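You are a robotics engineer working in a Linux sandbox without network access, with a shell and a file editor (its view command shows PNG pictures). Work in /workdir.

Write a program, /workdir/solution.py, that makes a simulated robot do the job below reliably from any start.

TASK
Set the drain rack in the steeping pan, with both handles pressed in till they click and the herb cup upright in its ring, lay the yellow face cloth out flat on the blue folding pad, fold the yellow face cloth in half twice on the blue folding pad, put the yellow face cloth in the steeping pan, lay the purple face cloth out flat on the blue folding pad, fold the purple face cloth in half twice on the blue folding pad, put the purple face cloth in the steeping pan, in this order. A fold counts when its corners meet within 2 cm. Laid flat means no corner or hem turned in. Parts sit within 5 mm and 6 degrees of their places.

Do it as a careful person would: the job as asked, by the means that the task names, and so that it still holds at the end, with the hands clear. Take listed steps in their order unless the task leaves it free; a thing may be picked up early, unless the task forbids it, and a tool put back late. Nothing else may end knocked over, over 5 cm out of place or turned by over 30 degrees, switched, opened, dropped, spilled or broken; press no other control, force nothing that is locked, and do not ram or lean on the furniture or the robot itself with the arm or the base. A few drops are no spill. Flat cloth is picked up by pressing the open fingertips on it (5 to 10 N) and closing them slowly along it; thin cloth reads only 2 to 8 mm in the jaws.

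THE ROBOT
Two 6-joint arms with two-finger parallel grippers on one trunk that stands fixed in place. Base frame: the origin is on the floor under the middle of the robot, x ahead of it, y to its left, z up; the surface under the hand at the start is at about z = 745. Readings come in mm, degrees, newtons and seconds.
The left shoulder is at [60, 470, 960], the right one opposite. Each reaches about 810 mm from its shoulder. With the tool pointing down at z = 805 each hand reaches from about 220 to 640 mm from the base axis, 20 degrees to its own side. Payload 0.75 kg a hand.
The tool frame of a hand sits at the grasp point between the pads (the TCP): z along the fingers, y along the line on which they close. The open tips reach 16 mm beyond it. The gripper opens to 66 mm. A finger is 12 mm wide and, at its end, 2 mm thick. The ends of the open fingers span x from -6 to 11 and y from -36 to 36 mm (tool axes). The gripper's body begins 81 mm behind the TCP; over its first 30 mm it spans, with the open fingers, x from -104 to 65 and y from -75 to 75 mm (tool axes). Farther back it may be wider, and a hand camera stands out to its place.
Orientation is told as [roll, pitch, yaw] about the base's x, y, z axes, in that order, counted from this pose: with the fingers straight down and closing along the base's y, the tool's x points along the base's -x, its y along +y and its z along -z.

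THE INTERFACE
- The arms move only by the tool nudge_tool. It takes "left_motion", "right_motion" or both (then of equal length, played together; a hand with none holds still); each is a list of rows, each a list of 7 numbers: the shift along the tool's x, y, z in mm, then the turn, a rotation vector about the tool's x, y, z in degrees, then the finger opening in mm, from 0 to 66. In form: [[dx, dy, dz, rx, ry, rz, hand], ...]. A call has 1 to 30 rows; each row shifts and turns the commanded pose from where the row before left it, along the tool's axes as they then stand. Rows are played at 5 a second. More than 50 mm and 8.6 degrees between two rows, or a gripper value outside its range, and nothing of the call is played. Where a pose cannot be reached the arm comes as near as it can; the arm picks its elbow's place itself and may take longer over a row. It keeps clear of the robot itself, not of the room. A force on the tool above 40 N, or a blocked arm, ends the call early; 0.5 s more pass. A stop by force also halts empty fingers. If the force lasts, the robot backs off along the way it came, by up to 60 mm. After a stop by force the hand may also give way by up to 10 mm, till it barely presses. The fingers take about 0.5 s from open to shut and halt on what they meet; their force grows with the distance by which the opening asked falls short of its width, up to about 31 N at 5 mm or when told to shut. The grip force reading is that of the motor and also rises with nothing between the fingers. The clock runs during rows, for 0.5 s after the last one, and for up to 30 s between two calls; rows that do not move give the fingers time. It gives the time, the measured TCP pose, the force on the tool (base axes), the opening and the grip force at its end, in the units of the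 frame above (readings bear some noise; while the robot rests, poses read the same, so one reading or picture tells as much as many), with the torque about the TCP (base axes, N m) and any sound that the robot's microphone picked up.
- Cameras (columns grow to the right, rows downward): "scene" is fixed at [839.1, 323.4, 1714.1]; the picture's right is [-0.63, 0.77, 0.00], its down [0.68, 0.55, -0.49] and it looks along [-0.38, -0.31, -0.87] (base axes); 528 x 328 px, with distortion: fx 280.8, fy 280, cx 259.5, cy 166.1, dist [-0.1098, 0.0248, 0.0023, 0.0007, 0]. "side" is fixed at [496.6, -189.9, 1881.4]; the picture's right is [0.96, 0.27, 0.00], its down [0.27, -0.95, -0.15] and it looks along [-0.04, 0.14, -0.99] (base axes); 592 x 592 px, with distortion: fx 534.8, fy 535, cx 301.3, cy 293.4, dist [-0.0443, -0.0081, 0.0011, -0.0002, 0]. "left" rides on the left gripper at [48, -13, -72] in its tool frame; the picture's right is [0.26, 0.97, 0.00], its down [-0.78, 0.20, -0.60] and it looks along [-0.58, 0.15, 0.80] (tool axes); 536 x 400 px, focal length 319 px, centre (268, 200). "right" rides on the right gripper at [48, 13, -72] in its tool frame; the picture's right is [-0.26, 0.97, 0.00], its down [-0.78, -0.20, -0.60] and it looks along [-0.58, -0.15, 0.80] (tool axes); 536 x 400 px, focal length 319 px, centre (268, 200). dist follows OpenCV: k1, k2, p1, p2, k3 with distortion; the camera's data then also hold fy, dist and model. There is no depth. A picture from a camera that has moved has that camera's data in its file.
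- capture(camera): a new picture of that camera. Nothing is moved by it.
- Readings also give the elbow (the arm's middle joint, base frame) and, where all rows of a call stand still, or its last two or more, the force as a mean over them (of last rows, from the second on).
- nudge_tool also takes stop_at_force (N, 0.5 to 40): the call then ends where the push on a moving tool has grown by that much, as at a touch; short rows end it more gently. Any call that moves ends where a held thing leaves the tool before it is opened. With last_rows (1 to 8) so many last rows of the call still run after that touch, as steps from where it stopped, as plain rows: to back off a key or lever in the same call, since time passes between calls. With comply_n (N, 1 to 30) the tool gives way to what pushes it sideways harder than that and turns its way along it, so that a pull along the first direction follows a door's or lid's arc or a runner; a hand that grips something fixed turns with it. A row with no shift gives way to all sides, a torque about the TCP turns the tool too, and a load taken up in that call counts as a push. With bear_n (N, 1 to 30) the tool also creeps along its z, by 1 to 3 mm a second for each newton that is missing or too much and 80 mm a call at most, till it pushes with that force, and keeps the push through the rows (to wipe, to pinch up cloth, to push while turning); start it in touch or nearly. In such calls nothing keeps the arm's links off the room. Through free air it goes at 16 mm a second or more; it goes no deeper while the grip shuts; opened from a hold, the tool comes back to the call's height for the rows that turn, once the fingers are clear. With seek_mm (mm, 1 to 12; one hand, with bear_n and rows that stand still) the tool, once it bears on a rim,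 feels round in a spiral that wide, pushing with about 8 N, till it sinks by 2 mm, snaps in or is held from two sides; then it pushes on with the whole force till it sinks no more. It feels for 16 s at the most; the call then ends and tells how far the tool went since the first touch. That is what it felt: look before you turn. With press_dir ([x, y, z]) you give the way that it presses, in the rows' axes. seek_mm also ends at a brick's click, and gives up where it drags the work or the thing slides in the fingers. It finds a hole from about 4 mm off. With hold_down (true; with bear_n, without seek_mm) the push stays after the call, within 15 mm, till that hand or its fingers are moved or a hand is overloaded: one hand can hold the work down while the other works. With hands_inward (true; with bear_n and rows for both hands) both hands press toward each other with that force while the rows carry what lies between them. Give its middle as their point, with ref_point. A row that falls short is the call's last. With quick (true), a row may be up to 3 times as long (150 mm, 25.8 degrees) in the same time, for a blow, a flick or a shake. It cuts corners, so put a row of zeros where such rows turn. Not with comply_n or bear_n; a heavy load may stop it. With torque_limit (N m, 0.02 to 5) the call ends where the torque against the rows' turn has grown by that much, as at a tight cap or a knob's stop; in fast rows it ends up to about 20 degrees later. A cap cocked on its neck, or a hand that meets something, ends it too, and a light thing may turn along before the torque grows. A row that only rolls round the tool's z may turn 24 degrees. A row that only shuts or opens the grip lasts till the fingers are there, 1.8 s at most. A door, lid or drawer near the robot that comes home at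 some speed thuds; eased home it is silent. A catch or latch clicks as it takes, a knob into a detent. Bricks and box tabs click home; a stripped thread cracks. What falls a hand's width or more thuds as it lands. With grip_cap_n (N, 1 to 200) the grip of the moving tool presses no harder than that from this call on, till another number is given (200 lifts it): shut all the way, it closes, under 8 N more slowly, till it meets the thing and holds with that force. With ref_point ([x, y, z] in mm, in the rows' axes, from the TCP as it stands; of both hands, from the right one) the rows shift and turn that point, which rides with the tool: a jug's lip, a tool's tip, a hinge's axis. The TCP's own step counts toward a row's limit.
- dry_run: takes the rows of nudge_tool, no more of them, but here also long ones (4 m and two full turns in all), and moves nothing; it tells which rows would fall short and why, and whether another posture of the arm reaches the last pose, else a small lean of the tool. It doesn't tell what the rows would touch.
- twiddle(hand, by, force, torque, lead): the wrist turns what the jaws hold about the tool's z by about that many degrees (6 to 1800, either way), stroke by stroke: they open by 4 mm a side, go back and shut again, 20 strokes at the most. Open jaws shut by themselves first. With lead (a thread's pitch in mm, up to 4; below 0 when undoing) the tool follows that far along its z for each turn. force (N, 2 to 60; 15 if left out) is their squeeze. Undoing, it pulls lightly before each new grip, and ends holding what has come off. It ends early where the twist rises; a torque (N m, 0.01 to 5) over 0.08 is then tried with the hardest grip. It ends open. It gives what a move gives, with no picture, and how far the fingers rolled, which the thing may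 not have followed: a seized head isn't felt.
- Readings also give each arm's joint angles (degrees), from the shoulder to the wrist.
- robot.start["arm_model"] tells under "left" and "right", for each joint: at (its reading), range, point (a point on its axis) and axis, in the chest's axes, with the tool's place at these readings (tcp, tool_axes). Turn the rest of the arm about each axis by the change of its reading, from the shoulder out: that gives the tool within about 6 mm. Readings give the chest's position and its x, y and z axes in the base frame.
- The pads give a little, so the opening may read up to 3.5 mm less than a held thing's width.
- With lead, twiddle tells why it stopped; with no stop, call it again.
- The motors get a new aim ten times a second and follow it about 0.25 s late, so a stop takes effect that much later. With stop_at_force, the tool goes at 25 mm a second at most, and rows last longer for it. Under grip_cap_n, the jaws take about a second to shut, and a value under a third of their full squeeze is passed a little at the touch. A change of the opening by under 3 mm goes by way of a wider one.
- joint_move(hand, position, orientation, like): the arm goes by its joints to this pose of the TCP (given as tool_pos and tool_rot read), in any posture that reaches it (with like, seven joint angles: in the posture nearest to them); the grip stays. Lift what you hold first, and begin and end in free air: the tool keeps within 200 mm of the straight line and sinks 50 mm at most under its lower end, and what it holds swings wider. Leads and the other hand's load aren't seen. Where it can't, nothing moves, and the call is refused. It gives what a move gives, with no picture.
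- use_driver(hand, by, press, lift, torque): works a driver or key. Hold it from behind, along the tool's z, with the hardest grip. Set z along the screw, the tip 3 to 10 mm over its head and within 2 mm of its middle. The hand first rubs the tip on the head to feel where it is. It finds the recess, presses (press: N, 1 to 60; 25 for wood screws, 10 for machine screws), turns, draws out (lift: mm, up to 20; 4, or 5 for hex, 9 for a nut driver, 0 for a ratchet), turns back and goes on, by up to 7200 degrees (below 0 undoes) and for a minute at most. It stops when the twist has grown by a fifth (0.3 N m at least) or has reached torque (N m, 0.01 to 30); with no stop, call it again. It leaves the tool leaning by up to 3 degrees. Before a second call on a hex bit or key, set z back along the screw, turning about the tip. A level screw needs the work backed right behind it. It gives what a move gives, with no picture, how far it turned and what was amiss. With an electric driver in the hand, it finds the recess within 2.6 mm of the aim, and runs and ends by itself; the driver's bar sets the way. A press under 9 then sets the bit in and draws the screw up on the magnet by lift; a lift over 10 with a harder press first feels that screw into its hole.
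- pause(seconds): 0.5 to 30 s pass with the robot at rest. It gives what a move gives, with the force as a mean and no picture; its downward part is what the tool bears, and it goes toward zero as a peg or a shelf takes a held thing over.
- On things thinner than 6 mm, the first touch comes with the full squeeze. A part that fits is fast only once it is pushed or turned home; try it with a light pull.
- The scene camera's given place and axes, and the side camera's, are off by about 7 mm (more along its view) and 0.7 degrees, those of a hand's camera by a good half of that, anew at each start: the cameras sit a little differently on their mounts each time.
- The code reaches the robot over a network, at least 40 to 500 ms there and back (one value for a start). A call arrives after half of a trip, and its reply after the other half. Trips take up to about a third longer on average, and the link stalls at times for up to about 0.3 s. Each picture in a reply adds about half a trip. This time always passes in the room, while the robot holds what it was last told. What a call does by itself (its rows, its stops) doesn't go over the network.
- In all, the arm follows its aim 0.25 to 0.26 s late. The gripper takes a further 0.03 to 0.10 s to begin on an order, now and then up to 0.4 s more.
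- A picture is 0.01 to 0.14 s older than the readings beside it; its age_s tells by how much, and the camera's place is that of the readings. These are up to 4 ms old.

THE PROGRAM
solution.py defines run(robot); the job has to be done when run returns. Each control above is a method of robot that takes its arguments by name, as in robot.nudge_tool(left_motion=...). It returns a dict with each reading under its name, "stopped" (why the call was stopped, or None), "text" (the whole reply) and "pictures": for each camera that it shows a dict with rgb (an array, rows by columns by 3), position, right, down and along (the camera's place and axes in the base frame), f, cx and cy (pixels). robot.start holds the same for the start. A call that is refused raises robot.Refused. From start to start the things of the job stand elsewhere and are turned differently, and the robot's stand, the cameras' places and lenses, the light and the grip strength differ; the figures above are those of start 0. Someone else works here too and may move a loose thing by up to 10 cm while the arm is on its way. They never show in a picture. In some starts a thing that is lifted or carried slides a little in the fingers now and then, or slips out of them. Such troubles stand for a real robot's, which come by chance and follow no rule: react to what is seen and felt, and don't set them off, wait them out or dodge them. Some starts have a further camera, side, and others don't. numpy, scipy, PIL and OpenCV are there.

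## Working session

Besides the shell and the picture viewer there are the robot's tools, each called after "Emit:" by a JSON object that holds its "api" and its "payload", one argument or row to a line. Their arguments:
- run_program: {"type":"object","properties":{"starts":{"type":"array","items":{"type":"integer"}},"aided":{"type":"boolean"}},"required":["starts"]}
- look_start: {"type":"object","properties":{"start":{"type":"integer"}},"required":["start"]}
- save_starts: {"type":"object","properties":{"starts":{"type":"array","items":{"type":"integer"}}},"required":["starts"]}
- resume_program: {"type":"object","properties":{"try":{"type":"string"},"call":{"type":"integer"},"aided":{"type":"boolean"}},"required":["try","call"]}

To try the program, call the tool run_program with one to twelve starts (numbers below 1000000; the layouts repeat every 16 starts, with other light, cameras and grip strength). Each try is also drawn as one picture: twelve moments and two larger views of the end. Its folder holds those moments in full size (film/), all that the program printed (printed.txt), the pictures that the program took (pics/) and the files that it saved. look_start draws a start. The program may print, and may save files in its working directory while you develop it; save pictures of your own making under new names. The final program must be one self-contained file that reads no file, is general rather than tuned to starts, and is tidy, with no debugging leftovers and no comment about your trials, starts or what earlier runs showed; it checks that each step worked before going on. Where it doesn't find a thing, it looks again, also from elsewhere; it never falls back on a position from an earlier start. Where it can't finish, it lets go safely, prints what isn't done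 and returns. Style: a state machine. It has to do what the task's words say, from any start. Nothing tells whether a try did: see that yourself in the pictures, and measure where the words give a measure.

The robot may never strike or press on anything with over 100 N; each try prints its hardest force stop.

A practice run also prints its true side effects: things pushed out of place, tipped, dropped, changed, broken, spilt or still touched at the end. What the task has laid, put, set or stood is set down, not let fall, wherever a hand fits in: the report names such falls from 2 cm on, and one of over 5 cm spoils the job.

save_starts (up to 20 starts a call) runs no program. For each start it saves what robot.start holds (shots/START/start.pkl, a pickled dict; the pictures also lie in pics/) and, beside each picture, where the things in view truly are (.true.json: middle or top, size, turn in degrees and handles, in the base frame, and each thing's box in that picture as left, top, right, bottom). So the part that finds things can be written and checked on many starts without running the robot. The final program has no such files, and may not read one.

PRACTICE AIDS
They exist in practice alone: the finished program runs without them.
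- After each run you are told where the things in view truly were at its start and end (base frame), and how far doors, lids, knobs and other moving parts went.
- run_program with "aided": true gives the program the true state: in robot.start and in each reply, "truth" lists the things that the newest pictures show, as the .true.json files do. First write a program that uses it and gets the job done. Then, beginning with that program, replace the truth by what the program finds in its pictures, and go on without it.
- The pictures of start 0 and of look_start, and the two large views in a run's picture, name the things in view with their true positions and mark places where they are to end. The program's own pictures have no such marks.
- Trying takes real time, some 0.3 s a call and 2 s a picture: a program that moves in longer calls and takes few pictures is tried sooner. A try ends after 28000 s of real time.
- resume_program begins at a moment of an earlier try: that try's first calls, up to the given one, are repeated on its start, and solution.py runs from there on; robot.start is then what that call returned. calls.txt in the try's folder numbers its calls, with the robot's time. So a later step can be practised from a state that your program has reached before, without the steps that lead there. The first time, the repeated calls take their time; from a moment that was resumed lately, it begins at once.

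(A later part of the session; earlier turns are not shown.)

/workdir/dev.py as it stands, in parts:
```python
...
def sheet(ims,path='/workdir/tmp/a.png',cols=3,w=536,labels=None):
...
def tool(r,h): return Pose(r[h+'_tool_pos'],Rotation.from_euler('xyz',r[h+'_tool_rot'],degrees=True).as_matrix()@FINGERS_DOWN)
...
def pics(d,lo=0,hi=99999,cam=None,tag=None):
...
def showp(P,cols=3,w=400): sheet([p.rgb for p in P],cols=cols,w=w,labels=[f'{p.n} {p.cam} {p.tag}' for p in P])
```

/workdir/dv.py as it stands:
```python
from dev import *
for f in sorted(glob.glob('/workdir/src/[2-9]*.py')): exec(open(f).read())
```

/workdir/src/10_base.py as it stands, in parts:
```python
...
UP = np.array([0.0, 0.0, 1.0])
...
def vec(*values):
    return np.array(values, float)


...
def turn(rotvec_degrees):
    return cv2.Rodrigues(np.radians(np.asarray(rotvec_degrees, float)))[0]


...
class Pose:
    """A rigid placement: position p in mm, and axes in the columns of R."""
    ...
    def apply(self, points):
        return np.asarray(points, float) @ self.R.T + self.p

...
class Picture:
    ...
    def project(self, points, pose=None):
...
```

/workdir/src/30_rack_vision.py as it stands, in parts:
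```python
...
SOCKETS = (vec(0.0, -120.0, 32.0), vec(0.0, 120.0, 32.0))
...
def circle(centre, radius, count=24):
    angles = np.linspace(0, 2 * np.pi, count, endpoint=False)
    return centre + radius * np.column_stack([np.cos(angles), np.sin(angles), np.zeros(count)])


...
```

Emit:
{"api": "run_program", "payload": {
  "starts": [0,1,2,3,4,5,6,7],
  "aided": true
}}

```text
start 0: the program ran to its end; ended at 227 s after 121 calls; force stops 0; side effects: none; picture: runs/009_start0/film.png
truly, at the start (base frame, mm): drain rack middle [526.0, 46.0, 765.0], turned -60.0 degrees; herb cup middle [312.0, -481.0, 774.0], turned 107.0 degrees; lifting handle middle [356.0, -207.0, 778.0], turned 152.0 degrees; lifting handle middle [312.0, -378.0, 778.0], turned 94.0 degrees; face cloth middle [409.0, 358.0, 769.0], its own corners [[385.0, 430.0, 748.0], [337.0, 342.0, 749.0], [484.0, 290.0, 748.0], [389.0, 449.0, 789.0]], 25% lying open; blue folding pad top [495.0, 5.0, 749.0], turned 90.0 degrees; pan top [545.0, -330.0, 749.0], turned -90.0 degrees; face cloth middle [676.0, 386.0, 767.0], its own corners [[699.0, 387.0, 748.0], [670.0, 303.0, 784.0], [753.0, 466.0, 748.0], [652.0, 498.0, 748.0]], 33% lying open; steeping pan middle [545.0, -330.0, 770.0], turned -90.0 degrees
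truly, at the end (base frame, mm): drain rack middle [546.0, -329.0, 765.0], turned -90.0 degrees; herb cup middle [430.0, -394.0, 787.0], turned 141.0 degrees; lifting handle middle [426.0, -328.0, 797.0], turned 161.0 degrees; lifting handle middle [666.0, -330.0, 797.0], turned 56.0 degrees; face cloth middle [409.0, 358.0, 769.0], its own corners [[385.0, 430.0, 748.0], [337.0, 342.0, 749.0], [484.0, 290.0, 748.0], [389.0, 449.0, 789.0]], 25% lying open; blue folding pad top [495.0, 5.0, 749.0], turned 90.0 degrees; pan top [546.0, -330.0, 749.0], turned -90.0 degrees; face cloth middle [676.0, 386.0, 767.0], its own corners [[699.0, 387.0, 748.0], [670.0, 303.0, 784.0], [753.0, 466.0, 748.0], [652.0, 498.0, 748.0]], 33% lying open; steeping pan middle [546.0, -330.0, 770.0], turned -90.0 degrees

start 1: the program ran to its end; ended at 268 s after 173 calls; force stops 0; side effects: none; picture: runs/009_start1/film.png
truly, at the start (base frame, mm): drain rack middle [525.0, -59.0, 765.0], turned 135.0 degrees; herb cup middle [299.0, -431.0, 774.0], turned -85.0 degrees; lifting handle middle [352.0, -553.0, 778.0], turned 76.0 degrees; lifting handle middle [313.0, -21.0, 782.0], turned -112.0 degrees; face cloth middle [333.0, 266.0, 768.0], its own corners [[323.0, 336.0, 748.0], [282.0, 244.0, 748.0], [408.0, 188.0, 748.0], [339.0, 369.0, 763.0]], 25% lying open; blue folding pad top [445.0, -45.0, 749.0], turned 90.0 degrees; pan top [495.0, -380.0, 749.0], turned -90.0 degrees; face cloth middle [550.0, 310.0, 767.0], its own corners [[584.0, 310.0, 749.0], [512.0, 231.0, 748.0], [556.0, 407.0, 777.0], [545.0, 449.0, 751.0]], 26% lying open; steeping pan middle [495.0, -380.0, 770.0], turned -90.0 degrees
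truly, at the end (base frame, mm): drain rack middle [499.0, -377.0, 765.0], turned 88.0 degrees; herb cup middle [411.0, -227.0, 767.0], turned 171.0 degrees; lifting handle middle [619.0, -380.0, 797.0], turned 100.0 degrees; lifting handle middle [380.0, -374.0, 797.0], turned -171.0 degrees; face cloth middle [333.0, 266.0, 768.0], its own corners [[323.0, 336.0, 748.0], [282.0, 244.0, 748.0], [408.0, 188.0, 748.0], [339.0, 369.0, 763.0]], 25% lying open; blue folding pad top [445.0, -45.0, 749.0], turned 90.0 degrees; pan top [499.0, -377.0, 749.0], turned -91.0 degrees; face cloth middle [550.0, 310.0, 767.0], its own corners [[584.0, 310.0, 749.0], [512.0, 231.0, 748.0], [556.0, 407.0, 777.0], [545.0, 449.0, 751.0]], 26% lying open; steeping pan middle [499.0, -377.0, 770.0], turned -91.0 degrees

start 2: the program ran to its end; ended at 199 s after 138 calls; force stops 0; side effects: none; picture: runs/009_start2/film.png
truly, at the start (base frame, mm): drain rack middle [459.0, 98.0, 765.0], turned -29.0 degrees; herb cup middle [327.0, -447.0, 774.0], turned -171.0 degrees; lifting handle middle [333.0, -128.0, 782.0], turned 121.0 degrees; lifting handle middle [465.0, -129.0, 782.0], turned 109.0 degrees; face cloth middle [320.0, 406.0, 769.0], its own corners [[282.0, 462.0, 748.0], [261.0, 360.0, 752.0], [402.0, 369.0, 748.0], [250.0, 465.0, 748.0]], 25% lying open; blue folding pad top [445.0, 55.0, 749.0], turned 90.0 degrees; pan top [495.0, -280.0, 749.0], turned -90.0 degrees; face cloth middle [538.0, 433.0, 767.0], its own corners [[571.0, 429.0, 748.0], [490.0, 358.0, 750.0], [550.0, 529.0, 776.0], [559.0, 572.0, 751.0]], 26% lying open; steeping pan middle [495.0, -280.0, 770.0], turned -90.0 degrees
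truly, at the end (base frame, mm): drain rack middle [498.0, -279.0, 765.0], turned -90.0 degrees; herb cup middle [382.0, -346.0, 787.0], turned -154.0 degrees; lifting handle middle [618.0, -279.0, 797.0], turned 69.0 degrees; lifting handle middle [378.0, -279.0, 797.0], turned 32.0 degrees; face cloth middle [320.0, 406.0, 769.0], its own corners [[282.0, 462.0, 748.0], [261.0, 360.0, 752.0], [402.0, 369.0, 748.0], [250.0, 465.0, 748.0]], 25% lying open; blue folding pad top [445.0, 55.0, 749.0], turned 90.0 degrees; pan top [496.0, -280.0, 749.0], turned -90.0 degrees; face cloth middle [538.0, 433.0, 767.0], its own corners [[571.0, 429.0, 748.0], [490.0, 358.0, 750.0], [550.0, 529.0, 776.0], [559.0, 572.0, 751.0]], 26% lying open; steeping pan middle [496.0, -280.0, 770.0], turned -90.0 degrees

start 3: the program ran to its end; ended at 242 s after 130 calls; force stops 0; side effects: none; picture: runs/009_start3/film.png
truly, at the start (base frame, mm): drain rack middle [528.0, -43.0, 765.0], turned 170.0 degrees; herb cup middle [307.0, -530.0, 774.0], turned -162.0 degrees; lifting handle middle [338.0, -245.0, 782.0], turned 118.0 degrees; lifting handle middle [365.0, -59.0, 782.0], turned 112.0 degrees; face cloth middle [376.0, 252.0, 770.0], its own corners [[358.0, 321.0, 748.0], [312.0, 230.0, 750.0], [461.0, 172.0, 748.0], [334.0, 346.0, 763.0]], 23% lying open; blue folding pad top [445.0, -95.0, 749.0], turned 90.0 degrees; pan top [495.0, -430.0, 749.0], turned -90.0 degrees; face cloth middle [582.0, 292.0, 768.0], its own corners [[616.0, 292.0, 748.0], [555.0, 207.0, 751.0], [561.0, 385.0, 776.0], [568.0, 432.0, 752.0]], 25% lying open; steeping pan middle [495.0, -430.0, 770.0], turned -90.0 degrees
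truly, at the end (base frame, mm): drain rack middle [499.0, -430.0, 765.0], turned 89.0 degrees; herb cup middle [616.0, -366.0, 787.0], turned -178.0 degrees; lifting handle middle [619.0, -432.0, 797.0], turned 83.0 degrees; lifting handle middle [379.0, -429.0, 797.0], turned 12.0 degrees; face cloth middle [376.0, 252.0, 770.0], its own corners [[358.0, 321.0, 748.0], [312.0, 230.0, 750.0], [461.0, 172.0, 748.0], [334.0, 346.0, 763.0]], 23% lying open; blue folding pad top [445.0, -95.0, 749.0], turned 90.0 degrees; pan top [498.0, -429.0, 749.0], turned 90.0 degrees; face cloth middle [582.0, 292.0, 768.0], its own corners [[616.0, 292.0, 748.0], [555.0, 207.0, 751.0], [561.0, 385.0, 776.0], [568.0, 432.0, 752.0]], 25% lying open; steeping pan middle [498.0, -429.0, 770.0], turned -90.0 degrees

start 4: the program ran to its end; ended at 198 s after 132 calls; force stops 0; side effects: none; picture: runs/009_start4/film.png
truly, at the start (base frame, mm): drain rack middle [541.0, 38.0, 763.0], turned 91.0 degrees; herb cup middle [281.0, -345.0, 774.0], turned 6.0 degrees; lifting handle middle [325.0, -45.0, 782.0], turned 17.0 degrees; lifting handle middle [394.0, -106.0, 782.0], turned 43.0 degrees; face cloth middle [352.0, 362.0, 770.0], its own corners [[312.0, 420.0, 748.0], [305.0, 315.0, 748.0], [450.0, 307.0, 748.0], [314.0, 449.0, 779.0]], 27% lying open; blue folding pad top [445.0, 55.0, 749.0], turned 90.0 degrees; pan top [495.0, -280.0, 749.0], turned -90.0 degrees; face cloth middle [589.0, 467.0, 766.0], its own corners [[614.0, 469.0, 748.0], [577.0, 385.0, 783.0], [679.0, 531.0, 748.0], [572.0, 582.0, 748.0]], 33% lying open; steeping pan middle [495.0, -280.0, 770.0], turned -90.0 degrees
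truly, at the end (base frame, mm): drain rack middle [478.0, -332.0, 765.0], turned 103.0 degrees; herb cup middle [398.0, -414.0, 787.0], turned -85.0 degrees; lifting handle middle [594.0, -304.0, 797.0], turned -9.0 degrees; lifting handle middle [361.0, -359.0, 797.0], turned 62.0 degrees; face cloth middle [352.0, 362.0, 770.0], its own corners [[312.0, 420.0, 748.0], [305.0, 315.0, 748.0], [450.0, 307.0, 748.0], [314.0, 449.0, 779.0]], 27% lying open; blue folding pad top [445.0, 55.0, 749.0], turned 90.0 degrees; pan top [479.0, -330.0, 749.0], turned -77.0 degrees; face cloth middle [589.0, 467.0, 766.0], its own corners [[614.0, 469.0, 748.0], [577.0, 385.0, 783.0], [679.0, 531.0, 748.0], [572.0, 582.0, 748.0]], 33% lying open; steeping pan middle [479.0, -330.0, 770.0], turned -77.0 degrees

start 5: the program ran to its end; ended at 207 s after 134 calls; force stops 0; side effects: none; picture: runs/009_start5/film.png
truly, at the start (base frame, mm): drain rack middle [495.0, -19.0, 765.0], turned -170.0 degrees; herb cup middle [335.0, -359.0, 774.0], turned 25.0 degrees; lifting handle middle [438.0, -505.0, 778.0], turned -41.0 degrees; lifting handle middle [319.0, -211.0, 778.0], turned 40.0 degrees; face cloth middle [377.0, 390.0, 770.0], its own corners [[334.0, 445.0, 748.0], [365.0, 339.0, 748.0], [476.0, 351.0, 751.0], [317.0, 459.0, 752.0]], 26% lying open; blue folding pad top [495.0, 5.0, 749.0], turned 90.0 degrees; pan top [545.0, -330.0, 749.0], turned -90.0 degrees; face cloth middle [692.0, 393.0, 765.0], its own corners [[720.0, 381.0, 748.0], [682.0, 299.0, 784.0], [776.0, 481.0, 748.0], [682.0, 503.0, 748.0]], 34% lying open
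truly, at the end (base frame, mm): drain rack middle [641.0, -305.0, 765.0], turned 85.0 degrees; herb cup middle [673.0, -268.0, 777.0], turned 136.0 degrees; lifting handle middle [761.0, -315.0, 797.0], turned -48.0 degrees; lifting handle middle [522.0, -295.0, 797.0], turned -73.0 degrees; face cloth middle [377.0, 390.0, 770.0], its own corners [[334.0, 445.0, 748.0], [365.0, 339.0, 748.0], [476.0, 351.0, 751.0], [317.0, 459.0, 752.0]], 26% lying open; blue folding pad top [495.0, 5.0, 749.0], turned 90.0 degrees; pan top [639.0, -307.0, 749.0], turned -95.0 degrees; face cloth middle [692.0, 393.0, 765.0], its own corners [[720.0, 381.0, 748.0], [682.0, 299.0, 784.0], [776.0, 481.0, 748.0], [682.0, 503.0, 748.0]], 34% lying open; steeping pan middle [639.0, -307.0, 770.0], turned -95.0 degrees

start 6: the program ran to its end; ended at 405 s after 225 calls; force stops 7, the hardest at 40 N; side effects: none; picture: runs/009_start6/film.png
truly, at the start (base frame, mm): drain rack middle [514.0, 58.0, 765.0], turned 53.0 degrees; herb cup middle [340.0, -361.0, 774.0], turned -153.0 degrees; lifting handle middle [316.0, -169.0, 782.0], turned 50.0 degrees; lifting handle middle [431.0, -162.0, 782.0], turned 131.0 degrees; face cloth middle [421.0, 380.0, 768.0], its own corners [[400.0, 448.0, 748.0], [368.0, 348.0, 748.0], [508.0, 316.0, 748.0], [401.0, 476.0, 766.0]], 26% lying open; blue folding pad top [495.0, 5.0, 749.0], turned 90.0 degrees; pan top [545.0, -330.0, 749.0], turned -90.0 degrees; face cloth middle [614.0, 414.0, 764.0], its own corners [[645.0, 408.0, 748.0], [569.0, 334.0, 748.0], [660.0, 512.0, 771.0], [641.0, 532.0, 748.0]], 27% lying open; steeping pan middle [545.0, -330.0, 770.0], turned -90.0 degrees
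truly, at the end (base frame, mm): drain rack middle [542.0, -329.0, 765.0], turned 90.0 degrees; herb cup middle [340.0, -361.0, 774.0], turned -153.0 degrees; lifting handle middle [314.0, -173.0, 782.0], turned 50.0 degrees; lifting handle middle [422.0, -328.0, 797.0], turned 159.0 degrees; face cloth middle [421.0, 380.0, 768.0], its own corners [[400.0, 448.0, 748.0], [368.0, 348.0, 748.0], [508.0, 316.0, 748.0], [401.0, 476.0, 766.0]], 26% lying open; blue folding pad top [495.0, 5.0, 749.0], turned 90.0 degrees; pan top [543.0, -330.0, 749.0], turned -90.0 degrees; face cloth middle [614.0, 414.0, 764.0], its own corners [[645.0, 408.0, 748.0], [569.0, 334.0, 748.0], [660.0, 512.0, 771.0], [641.0, 532.0, 748.0]], 27% lying open; steeping pan middle [543.0, -330.0, 770.0], turned -90.0 degrees

start 7: the program ran to its end; ended at 186 s after 131 calls; force stops 0; side effects: none; picture: runs/009_start7/film.png
truly, at the start (base frame, mm): drain rack middle [542.0, 1.0, 765.0], turned -56.0 degrees; herb cup middle [356.0, -447.0, 774.0], turned 145.0 degrees; lifting handle middle [340.0, -242.0, 781.0], turned -90.0 degrees; lifting handle middle [300.0, -358.0, 778.0], turned -45.0 degrees; face cloth middle [395.0, 323.0, 771.0], its own corners [[347.0, 375.0, 748.0], [371.0, 263.0, 748.0], [494.0, 292.0, 750.0], [338.0, 397.0, 757.0]], 25% lying open; blue folding pad top [495.0, 5.0, 749.0], turned 90.0 degrees; pan top [545.0, -330.0, 749.0], turned -90.0 degrees; face cloth middle [654.0, 362.0, 767.0], its own corners [[685.0, 355.0, 748.0], [606.0, 286.0, 748.0], [660.0, 458.0, 774.0], [672.0, 504.0, 748.0]], 26% lying open; steeping pan middle [545.0, -330.0, 770.0], turned -90.0 degrees
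truly, at the end (base frame, mm): drain rack middle [548.0, -330.0, 765.0], turned -90.0 degrees; herb cup middle [432.0, -395.0, 787.0], turned 112.0 degrees; lifting handle middle [428.0, -329.0, 797.0], turned -117.0 degrees; lifting handle middle [668.0, -330.0, 797.0], turned -88.0 degrees; face cloth middle [395.0, 323.0, 771.0], its own corners [[347.0, 375.0, 748.0], [371.0, 263.0, 748.0], [494.0, 292.0, 750.0], [338.0, 397.0, 757.0]], 25% lying open; blue folding pad top [495.0, 5.0, 749.0], turned 90.0 degrees; pan top [546.0, -330.0, 749.0], turned -90.0 degrees; face cloth middle [654.0, 362.0, 767.0], its own corners [[685.0, 355.0, 748.0], [606.0, 286.0, 748.0], [660.0, 458.0, 774.0], [672.0, 504.0, 748.0]], 26% lying open; steeping pan middle [546.0, -330.0, 770.0], turned -90.0 degrees
```

```bash
cd /workdir; for s in 1 5; do echo == $s; n=$(./lg 009 $s 1 999 | grep -n "> fit_cup" | head -1 | cut -d: -f1); ./lg 009 $s $n 999 150 | head -60; done
```

```text
== 1
> fit_cup [142] t=221.3 
> take [142] t=221.3 
    fit_round [301.0,-434.0,803.0] 49.5
    plan_transfer 5 8.5 -24.9
    fit_round [302.0,-434.0,800.4] 58.2
    fit_round [302.2,-434.0,800.4] 70.8
    fit_round [302.0,-434.0,800.8] 60.8
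    fit_round [302.6,-433.8,800.8] 70.4
    fit_round [431.5,-267.3,878.0] 0.0
[165] t=256.9   p [439.9,-267.9,833.3] err [-0.1,3.7,0.5] F [-5.1,0.2,20.5] open 34.4 ff 25.5
[166] t=258.1   p [440.5,-267.8,829.5] err [0.6,3.8,0.7] F [1.8,4.0,21.5] open 34.2 ff 25.6
[167] t=259.2   p [441.2,-268.2,824.3] err [1.2,3.3,0.5] F [2.9,4.8,22.1] open 34.2 ff 25.7
[168] t=260.5   p [441.2,-268.1,824.2] err [-0.0,0.1,-0.1] F [-10.0,-6.4,4.9] open 34.3 ff 25.1
   T drain  [499,-377,765] y88 t0 | herb c [411,-227,767] y171 t89 | liftin [619,-380,797] y100 t0 | liftin [380,-374,797] y-171 t0 | steepi [499,-377
== 5
> fit_cup [111] t=171.9 
> take [111] t=171.9 
    fit_round [340.8,-357.2,803.0] 42.0
    plan_transfer 25 -18.1 48.8
    fit_round [340.8,-357.2,803.2] 40.1
    fit_round [340.8,-357.2,803.2] 38.1
    fit_round [342.2,-358.0,801.8] 44.4
    fit_round [342.6,-358.2,801.8] 64.5
    fit_round [669.3,-260.7,880.8] 10.2
[126] t=196.1   p [666.2,-266.3,821.1] err [0.2,-0.3,1.1] F [7.7,0.8,4.4] open 34.2 ff 29.3
[127] t=197.1   p [666.3,-265.9,817.5] err [0.3,0.1,1.5] F [7.5,1.2,4.5] open 34.2 ff 29.9
[128] t=198.2   p [666.4,-266.1,811.9] err [0.4,-0.1,0.9] F [7.8,1.6,3.7] open 34.2 ff 29.3
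[129] t=199.4   p [666.3,-266.0,811.6] err [-0.1,0.1,-0.3] F [-8.2,-2.0,-1.6] open 34.2 ff 30.0
   T drain  [641,-305,765] y85 t0 | herb c [673,-268,777] y136 t90 | liftin [761,-315,797] y-48 t0 | liftin [522,-295,797] y-73 t0 | steepi [639,-307,
```

```bash
cd /workdir; ./lg 009 6 1 999 150 | grep -v "fit_round\|^\[" | head -70
```

```text
calib True 12 0.3 [508.4,60.8,749.2] [-0.2,-0.3,53.4]
> survey [29] t=53.0 
    fit_pan [542.0,-326.6,749.0] 90.2 37.3
> fit_handle [41] t=71.1 
> take [41] t=71.1 
    plan_transfer 40 70.2 59.6
   # 69 nudge_tool 120.5 None ['heard: snap']
> set_rack [72] t=125.6 
    fit_pan [543.0,-326.4,749.0] 90.3 55.5
   # 84 nudge_tool 148.0 stopped in row 5 (right hand): the force on the tool passed its limit at 40 N (the readings are from after the stop); the com
   # 85 nudge_tool 149.5 stopped in row 3 (right hand): the force on the tool passed its limit at 40 N (the readings are from after the stop); the com
SETBACK set_rack the handle slipped or met something
   # 87 nudge_tool 152.2 stopped in row 3 (right hand): the force on the tool passed its limit at 40 N (the readings are from after the stop); the com
> survey [90] t=157.8 
    fit_pan [541.4,-326.4,749.0] 90.3 33.3
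> set_rack [102] t=176.9 
    fit_pan [542.6,-326.6,749.0] 90.4 54.8
   # 116 nudge_tool 203.2 stopped in row 5 (right hand): the force on the tool passed its limit at 40 N (the readings are from after the stop); the co
   # 117 nudge_tool 205.5 stopped in row 8 (right hand): the force on the tool passed its limit at 40 N (the readings are from after the stop); the co
SETBACK set_rack the handle slipped or met something
   # 119 nudge_tool 208.3 stopped in row 3 (right hand): the force on the tool passed its limit at 40 N (the readings are from after the stop); the co
> survey [122] t=213.8 
    fit_pan [541.8,-326.2,749.0] 90.4 33.6
> set_rack [134] t=233.0 
    fit_pan [542.8,-326.4,749.0] 90.2 55.1
   # 146 nudge_tool 256.0 stopped in row 5 (right hand): the force on the tool passed its limit at 40 N (the readings are from after the stop); the co
rack [540.8,-323.9,749.9] [-0.1,-0.0,90.2] pan [540.8,-323.9,749.9] [-0.1,-0.0,90.2]
> fit_handle [156] t=287.7 
> take [156] t=287.7 
    plan_transfer 15 50.2 13.7
SETBACK fit_handle the handle did not find its hole
   T drain  [542,-329,765] y90 t0 | herb c [340,-361,774] y-153 t0 | liftin [314,-173,782] y50 t0 | liftin [422,-328,797] y159 t0 | steepi [543,-330,7
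```

```bash
cd /workdir; cat > tmp/t.py <<'E'
from dv import *
P=pics('009_start1',140)+pics('009_start5',110)
print([(p.n,p.tag) for p in P])
showp(P,cols=4,w=380)
E
./py tmp/t.py; grep "# 8[457]\|# 11[679]" runs/009_start6/dev.log | cut -c1-420 | head -3; ./lg 009 6 1 999 150 | tail -45 | head -44
```

```text
[(145, 'take'), (147, 'take'), (152, 'take'), (155, 'fit_cup'), (157, 'fit_cup'), (159, 'fit_cup'), (173, ''), (114, 'take'), (116, 'take'), (119, 'take'), (122, 'fit_cup'), (134, '')]
   # 84 nudge_tool 148.0 stopped in row 5 (right hand): the force on the tool passed its limit at 40 N (the readings are from after the stop); the commanded pose is now the measured one ['stopped in row 5 (right hand): the force on the tool passed its limit at 40 N (the readings are from after the stop); the commanded pose is now the measured one']
   # 85 nudge_tool 149.5 stopped in row 3 (right hand): the force on the tool passed its limit at 40 N (the readings are from after the stop); the commanded pose is now the measured one ['stopped in row 3 (right hand): the force on the tool passed its limit at 40 N (the readings are from after the stop); the commanded pose is now the measured one']
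   # 87 nudge_tool 152.2 stopped in row 3 (right hand): the force on the tool passed its limit at 40 N (the readings are from after the stop); the commanded pose is now the measured one ['stopped in row 3 (right hand): the force on the tool passed its limit at 40 N (the readings are from after the stop); the commanded pose is now the measured one']
> set_rack [102] t=176.9 
    fit_pan [542.6,-326.6,749.0] 90.4 54.8
    fit_round [413.8,139.3,830.0] 96.2
   # 116 nudge_tool 203.2 stopped in row 5 (right hand): the force on the tool passed its limit at 40 N (the readings are from after the stop); the co
   # 117 nudge_tool 205.5 stopped in row 8 (right hand): the force on the tool passed its limit at 40 N (the readings are from after the stop); the co
SETBACK set_rack the handle slipped or met something
   # 119 nudge_tool 208.3 stopped in row 3 (right hand): the force on the tool passed its limit at 40 N (the readings are from after the stop); the co
[120] t=210.2   p [413.9,139.3,835.6] err [0.1,0.9,4.5] F [-10.0,-18.6,-3.9] open 26.4 ff 33.2
> survey [122] t=213.8 
    fit_pan [541.8,-326.2,749.0] 90.4 33.6
[310.0,-166.0,814.0] [336.0,-356.0,803.0] [541.8,-326.2,749.0]
> set_rack [134] t=233.0 
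    fit_pan [542.8,-326.4,749.0] 90.2 55.1
    fit_round [413.9,141.2,829.7] 95.2
   # 146 nudge_tool 256.0 stopped in row 5 (right hand): the force on the tool passed its limit at 40 N (the readings are from after the stop); the co
[151] t=277.7   p [420.4,-324.8,827.2] err [-1.2,3.3,3.4] F [5.8,-4.4,9.9] open 26.4 ff 33.1
rack [540.8,-323.9,749.9] [-0.1,-0.0,90.2] pan [540.8,-323.9,749.9] [-0.1,-0.0,90.2]
> fit_handle [156] t=287.7 
> take [156] t=287.7 
    fit_round [312.8,-166.0,814.0] 77.0
    plan_transfer 15 50.2 13.7
    fit_round [312.8,-166.2,814.6] 81.4
    fit_round [312.8,-166.2,814.6] 86.5
    fit_round [312.8,-166.2,814.8] 85.9
    fit_round [312.6,-166.4,814.8] 95.0
    fit_round [658.8,-317.9,889.6] 51.0
[171] t=315.9   p [661.9,-322.8,845.8] err [-0.0,0.3,3.3] F [-2.6,-0.2,4.7] open 26.5 ff 33.3
[176] t=323.4   p [664.2,-322.9,844.9] err [0.3,-0.3,2.4] F [-0.2,-1.0,8.2] open 26.5 ff 32.8
[177] t=324.8   p [665.6,-322.6,844.4] err [1.7,0.0,5.8] F [1.3,-0.4,10.4] open 26.5 ff 32.6
[180] t=329.3   p [662.7,-322.7,846.6] err [2.6,0.8,4.0] F [7.0,2.2,10.7] open 26.5 ff 32.7
[185] t=336.9   p [662.8,-321.4,846.4] err [1.3,-0.3,3.8] F [11.7,3.4,11.7] open 26.5 ff 33.2
[188] t=341.4   p [663.3,-323.4,844.0] err [0.9,1.6,1.5] F [7.3,1.4,7.9] open 26.5 ff 33.1
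[189] t=342.7   p [664.5,-323.6,844.2] err [2.1,1.4,5.7] F [24.3,6.4,-0.3] open 26.5 ff 33.3
[194] t=350.6   p [666.1,-321.7,846.0] err [0.3,0.5,3.5] F [3.0,0.3,5.3] open 26.5 ff 32.9
[196] t=353.6   p [659.9,-323.7,846.5] err [1.8,0.3,3.9] F [4.7,1.1,5.6] open 26.5 ff 33.3
[198] t=356.8   p [666.2,-319.5,847.0] err [1.8,0.9,4.5] F [4.8,1.1,6.4] open 26.5 ff 32.8
[202] t=362.9   p [660.0,-324.8,844.0] err [0.5,0.9,1.5] F [1.7,0.6,3.7] open 26.5 ff 32.8
[203] t=364.2   p [660.4,-325.0,841.7] err [0.9,0.7,3.1] F [9.7,3.8,4.0] open 26.5 ff 32.5
[208] t=372.3   p [666.3,-324.6,846.7] err [1.0,-0.2,4.2] F [5.8,1.0,8.1] open 26.5 ff 32.5
[212] t=378.3   p [658.7,-322.1,846.7] err [0.1,-0.3,4.2] F [-10.7,-2.5,5.9] open 26.5 ff 33.5
[215] t=383.1   p [670.5,-321.5,846.5] err [2.7,0.2,4.0] F [21.4,4.9,11.6] open 26.5 ff 33.0
[217] t=386.4   p [657.2,-324.7,846.7] err [1.1,-0.3,4.1] F [11.0,1.7,10.7] open 26.5 ff 33.0
SETBACK fit_handle the handle did not find its hole
[220] t=396.8   p [312.3,-169.1,817.1] err [-1.4,-3.9,3.8] F [-1.7,0.9,-0.9] open 26.5 ff 32.7
```

View /workdir/tmp/a.png

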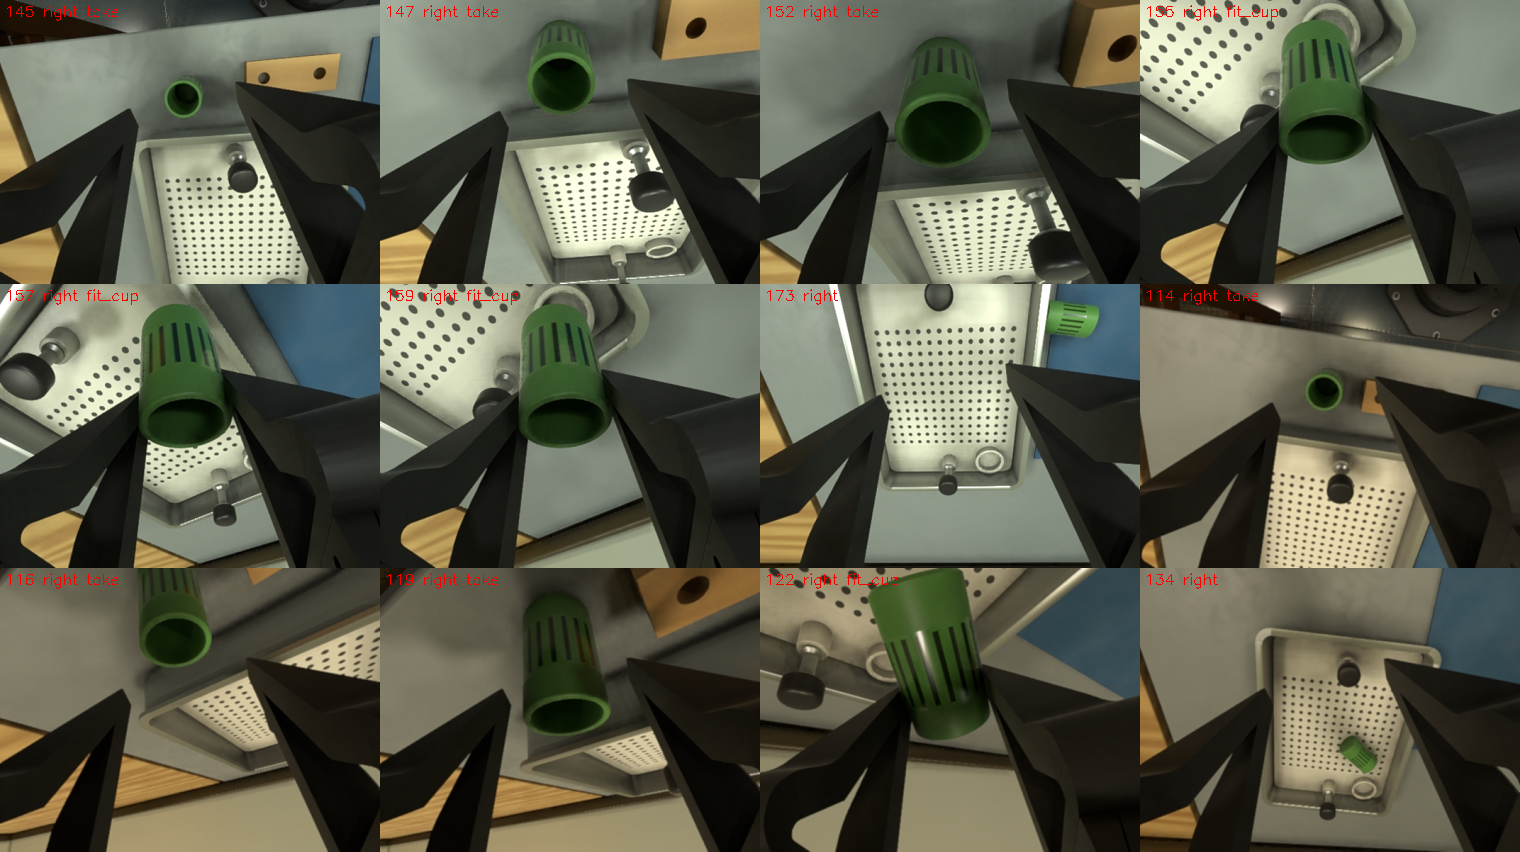

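```bash
cd /workdir; cat > tmp/t.py <<'E'
from dv import *
P=[]
for s in (6,0,2,3,7,5):
    Q=pics(f'009_start{s}',tag='fit_handle')
    P+=Q[:1]+Q[-1:]
print([(p.n,p.tag) for p in P])
sheet([p.rgb[0:330,100:440] for p in P],cols=4,w=380,labels=[p.n for p in P])
E
./py tmp/t.py; cat src/30_rack_vision.py
```

```text
[(51, 'fit_handle'), (166, 'fit_handle'), (51, 'fit_handle'), (90, 'fit_handle'), (50, 'fit_handle'), (94, 'fit_handle'), (52, 'fit_handle'), (96, 'fit_handle'), (50, 'fit_handle'), (93, 'fit_handle'), (50, 'fit_handle'), (88, 'fit_handle')]


# ---------------------------------------------------------------- seeing the rack

RACK_HALF = vec(105.0, 145.0)
PLATE_Z = 10.0
HOLE_COUNT = (14, 13)
HOLE_PITCH = vec(13.54, 13.83)
SOCKETS = (vec(0.0, -120.0, 32.0), vec(0.0, 120.0, 32.0))
RING = vec(66.0, -116.0, 22.0)


def sample(image, pixels):
    """Interpolated image values at pixel positions; NaN outside the image."""
    pixels = np.asarray(pixels, np.float32)
    flat = pixels.reshape(-1, 2)
    count = len(flat)
    flat = np.resize(flat, (-(-count // 1024) * 1024, 2)).reshape(-1, 1024, 2)
    values = cv2.remap(np.asarray(image, np.float32), flat, None, cv2.INTER_LINEAR, borderValue=(np.nan,) * 4)
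    return values.reshape((-1,) + image.shape[2:])[:count].reshape(pixels.shape[:-1] + image.shape[2:])


def dark_dots(picture):
    """Centres of the small dark spots on bright ground, and that ground's brightness."""
    grey = picture.rgb[..., :2].mean(2).astype(np.float32)
    ground = cv2.morphologyEx(cv2.GaussianBlur(grey, (0, 0), 0.8), cv2.MORPH_CLOSE,
                              cv2.getStructuringElement(cv2.MORPH_ELLIPSE, (25, 25)))
    depth = 1 - grey / np.maximum(ground, 1)
    count, labels, stats, _ = cv2.connectedComponentsWithStats(((depth > 0.3) & (ground > 70)).astype(np.uint8))
    keep = [i for i in range(1, count)
            if 4 <= stats[i, 4] <= 500 and stats[i, 4] > 0.42 * stats[i, 2] * stats[i, 3]]
    if not keep:
        return np.zeros((0, 2)), grey
    centres = ndimage.center_of_mass(np.clip(depth - 0.25, 0, 0.25), labels, keep)
    return np.array(centres)[:, ::-1], grey


def grow_lattice(flat):
    """Whole-number grid places for those points of a plane that lie on the rack's hole grid."""
    pitch = HOLE_PITCH.mean()
    gaps = np.linalg.norm(flat[:, None] - flat[None], axis=2)
    near = (gaps > 0.6 * pitch) & (gaps < 1.3 * pitch)
    best = (np.zeros(0, int), np.zeros((0, 2)))
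    for seed in np.argsort(-(gaps < 2.4 * pitch).sum(1) * (near.sum(1) >= 4))[:40:5]:
        if seed in best[0]:
            continue
        steps = flat[np.argsort(gaps[seed])[1:7]] - flat[seed]
        across = [s for s in steps[1:] if abs(unit(s) @ unit(steps[0])) < 0.5]
        if not across:
            continue
        a, b = steps[0], across[0]
        b = b if a[0] * b[1] - a[1] * b[0] > 0 else -b
        places = (flat - flat[seed]) @ np.linalg.inv(np.array([a, b]))
        for span in (1.5, 2.5, 4.5, 7.5, 14, 14):
            whole = np.round(places)
            fits = (np.abs(places - whole).max(1) < (0.25 if span < 3 else 0.12)) & (np.abs(whole).max(1) < span)
            mapping = cv2.findHomography(flat[fits], whole[fits])[0] if fits.sum() >= 6 else None
            if mapping is None:
                break
            places = cv2.perspectiveTransform(flat[None], mapping)[0]
        else:
            fits &= (np.abs(whole[:, None] - whole[None, fits]).max(2) == 1).sum(1) >= 3
            if fits.sum() > len(best[0]):
                best = (np.flatnonzero(fits), whole[fits])
    return best


def hole_points(places):
    xy = (places - (np.array(HOLE_COUNT) - 1) / 2) * HOLE_PITCH
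    return np.column_stack([xy, np.full(len(xy), PLATE_Z)])


def circle(centre, radius, count=24):
    angles = np.linspace(0, 2 * np.pi, count, endpoint=False)
    return centre + radius * np.column_stack([np.cos(angles), np.sin(angles), np.zeros(count)])


def rectangle(half, z=0.0, step=10.0, corner=0.0):
    """Points along a rectangle's sides, and their outward normals."""
    points, normals = [], []
    for axis in (0, 1):
        along = np.arange(0.5 * step, half[1 - axis] - corner, step)
        for side in (-1, 1):
            for t in np.concatenate([-along[::-1], along]):
                points.append(vec(side * half[0], t, z) if axis == 0 else vec(t, side * half[1], z))
                normals.append(side * np.eye(3)[axis])
    return np.array(points), np.array(normals)


def locate_rack(picture, height, expected=None, trust=5.0):
    """The pose of the rack, standing at about this height, from its holes; None if too few are seen.

    Where only some holes show, several poses fit them; one near the expected pose gets a start of trust.
    """
    dots, grey = dark_dots(picture)
    if len(dots) < 25:
        return None
    flat = picture.at_height(dots, height + PLATE_Z)[:, :2]
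    chosen, places = grow_lattice(flat)
    lined_up = ((places[:, None] == places[None]).sum(1) >= 2).all(1)
    dots, places = dots[chosen[lined_up]], places[lined_up]
    if len(dots) < 25:
        return None
    grey = np.where(picture.rgb.max(2) < 45, np.nan, cv2.GaussianBlur(grey, (0, 0), 0.7))
    rim, outward = rectangle(RACK_HALF, PLATE_Z, corner=12)
    ring_of_places = np.array([(i, j) for i in range(-1, HOLE_COUNT[0] + 1) for j in range(-1, HOLE_COUNT[1] + 1)])
    is_hole = ((ring_of_places >= 0) & (ring_of_places < HOLE_COUNT)).all(1)
    cells = hole_points(ring_of_places)
    ranked = []
    for quarter in range(2):
        turned = places @ np.linalg.matrix_power(np.array([[0, 1], [-1, 0]]), quarter)
        turned = turned - turned.min(0)
        slack = (np.array(HOLE_COUNT) - 1 - turned.max(0)).astype(int)
        if (slack < 0).any():
            continue
        _, r, t = cv2.solvePnP(hole_points(turned), dots, picture.K, picture.dist, flags=cv2.SOLVEPNP_SQPNP)
        r, t = cv2.solvePnPRefineLM(hole_points(turned), dots, picture.K, picture.dist, r, t)
        base = picture.pose @ Pose(t.ravel(), cv2.Rodrigues(r)[0])
        white = np.nanmedian(sample(grey, picture.project(base.apply(hole_points(turned + 0.5)))))
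        for i in range(slack[0] + 1):
            for j in range(slack[1] + 1):
                pose = base @ Pose(-np.append(vec(i, j) * HOLE_PITCH, 0), np.eye(3))

                def shade(points):
                    return sample(grey, picture.project(pose.apply(points))) / white

                holed = np.clip(shade(cells + vec(4.5, 4.5, 0)) - shade(cells), 0, 0.4) - 0.2
                inner, outer = shade(rim - 3 * outward), shade(rim + 4 * outward)
                score = np.nansum(np.where(is_hole, holed, -holed - 0.2)) * 2
                score += np.nansum(np.clip(inner - outer, -0.3, 0.3)) + np.nansum(np.minimum(inner - 0.6, 0))
                if expected is not None:
                    off = np.abs(turned_like(pose, expected).apply(SOCKETS) - expected.apply(SOCKETS))[:, :2]
                    score += trust * math.exp(-(np.linalg.norm(off, axis=1).min() / 8) ** 2)
                ranked.append((score, len(ranked), pose))
    return max(ranked)[2] if ranked else None


HALF_TURN = Pose(np.zeros(3), turn(180 * UP))


def turned_like(rack, other):
    """Of the two poses that the rack's holes allow, the one nearer to another."""
    return rack if rack.R[:, 0] @ other.R[:, 0] > 0 else rack @ HALF_TURN


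def ring_relief(picture, rack):
    """How much shading there is where the rack would have its ring; NaN if that place is hidden."""
    grey = picture.rgb[..., :2].mean(2)
    spots = np.vstack([circle(RING - UP * drop, radius) for radius in (12, 16, 20) for drop in (0, 6)])
    shades = sample(grey, picture.project(rack.apply(spots)))
    if np.isnan(shades).any() or shades.min() < 45:
        return np.nan
    return float(shades.std() / shades.mean())
```

View /workdir/tmp/a.png

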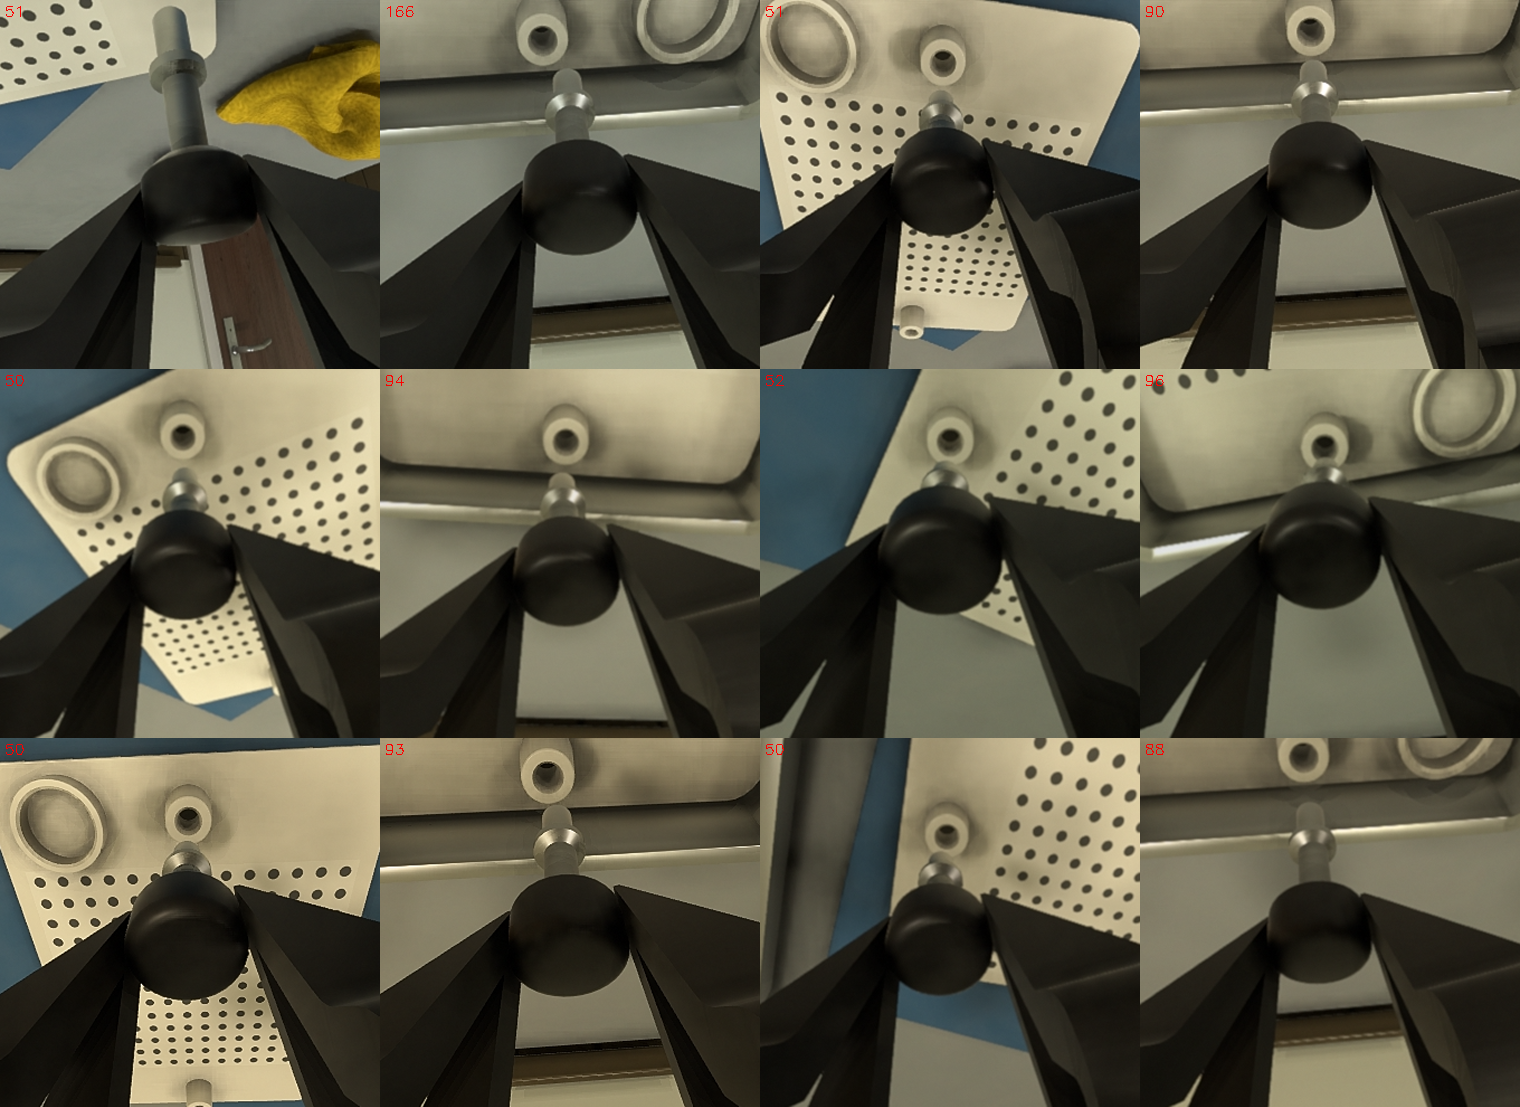

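```bash
cd /workdir; cat > tmp/t.py <<'E'
from dv import *
P=pics('009_start6',150)
print([(p.n,p.tag,p.tool.p.round(1).tolist()) for p in P])
rack=Pose(vec(540.8,-323.9,749.9),turn(UP*90.2))
ims=[]
for p in P:
    im=cv2.resize(p.rgb,None,fx=2,fy=2)
    for s in SOCKETS:
        for r in (6,11):
            for u in p.project(rack.apply(circle(s,r))): cv2.circle(im,tuple((u*2+.5).astype(int)),1,(255,0,0),-1)
    if p.n==166:
        top=vec(658.8,-317.9,889.6)
        for z,r in ((0,8.8),(-16.5,13.6),(-49,9),(-67,5)):
            for u in p.project(circle(top+UP*z,r)): cv2.circle(im,tuple((u*2+.5).astype(int)),1,(0,255,0),-1)
    ims.append(im)
sheet(ims,cols=3,w=536,labels=[p.n for p in P])
E
./py tmp/t.py
```

```text
[(156, 'set_rack', [506.0, -307.8, 964.9]), (158, 'take', [296.7, -168.1, 933.5]), (160, 'take', [314.7, -165.8, 853.4]), (163, 'take', [313.5, -165.4, 813.1]), (166, 'fit_handle', [660.2, -317.6, 888.2]), (225, '', [469.6, -315.0, 997.2])]
```

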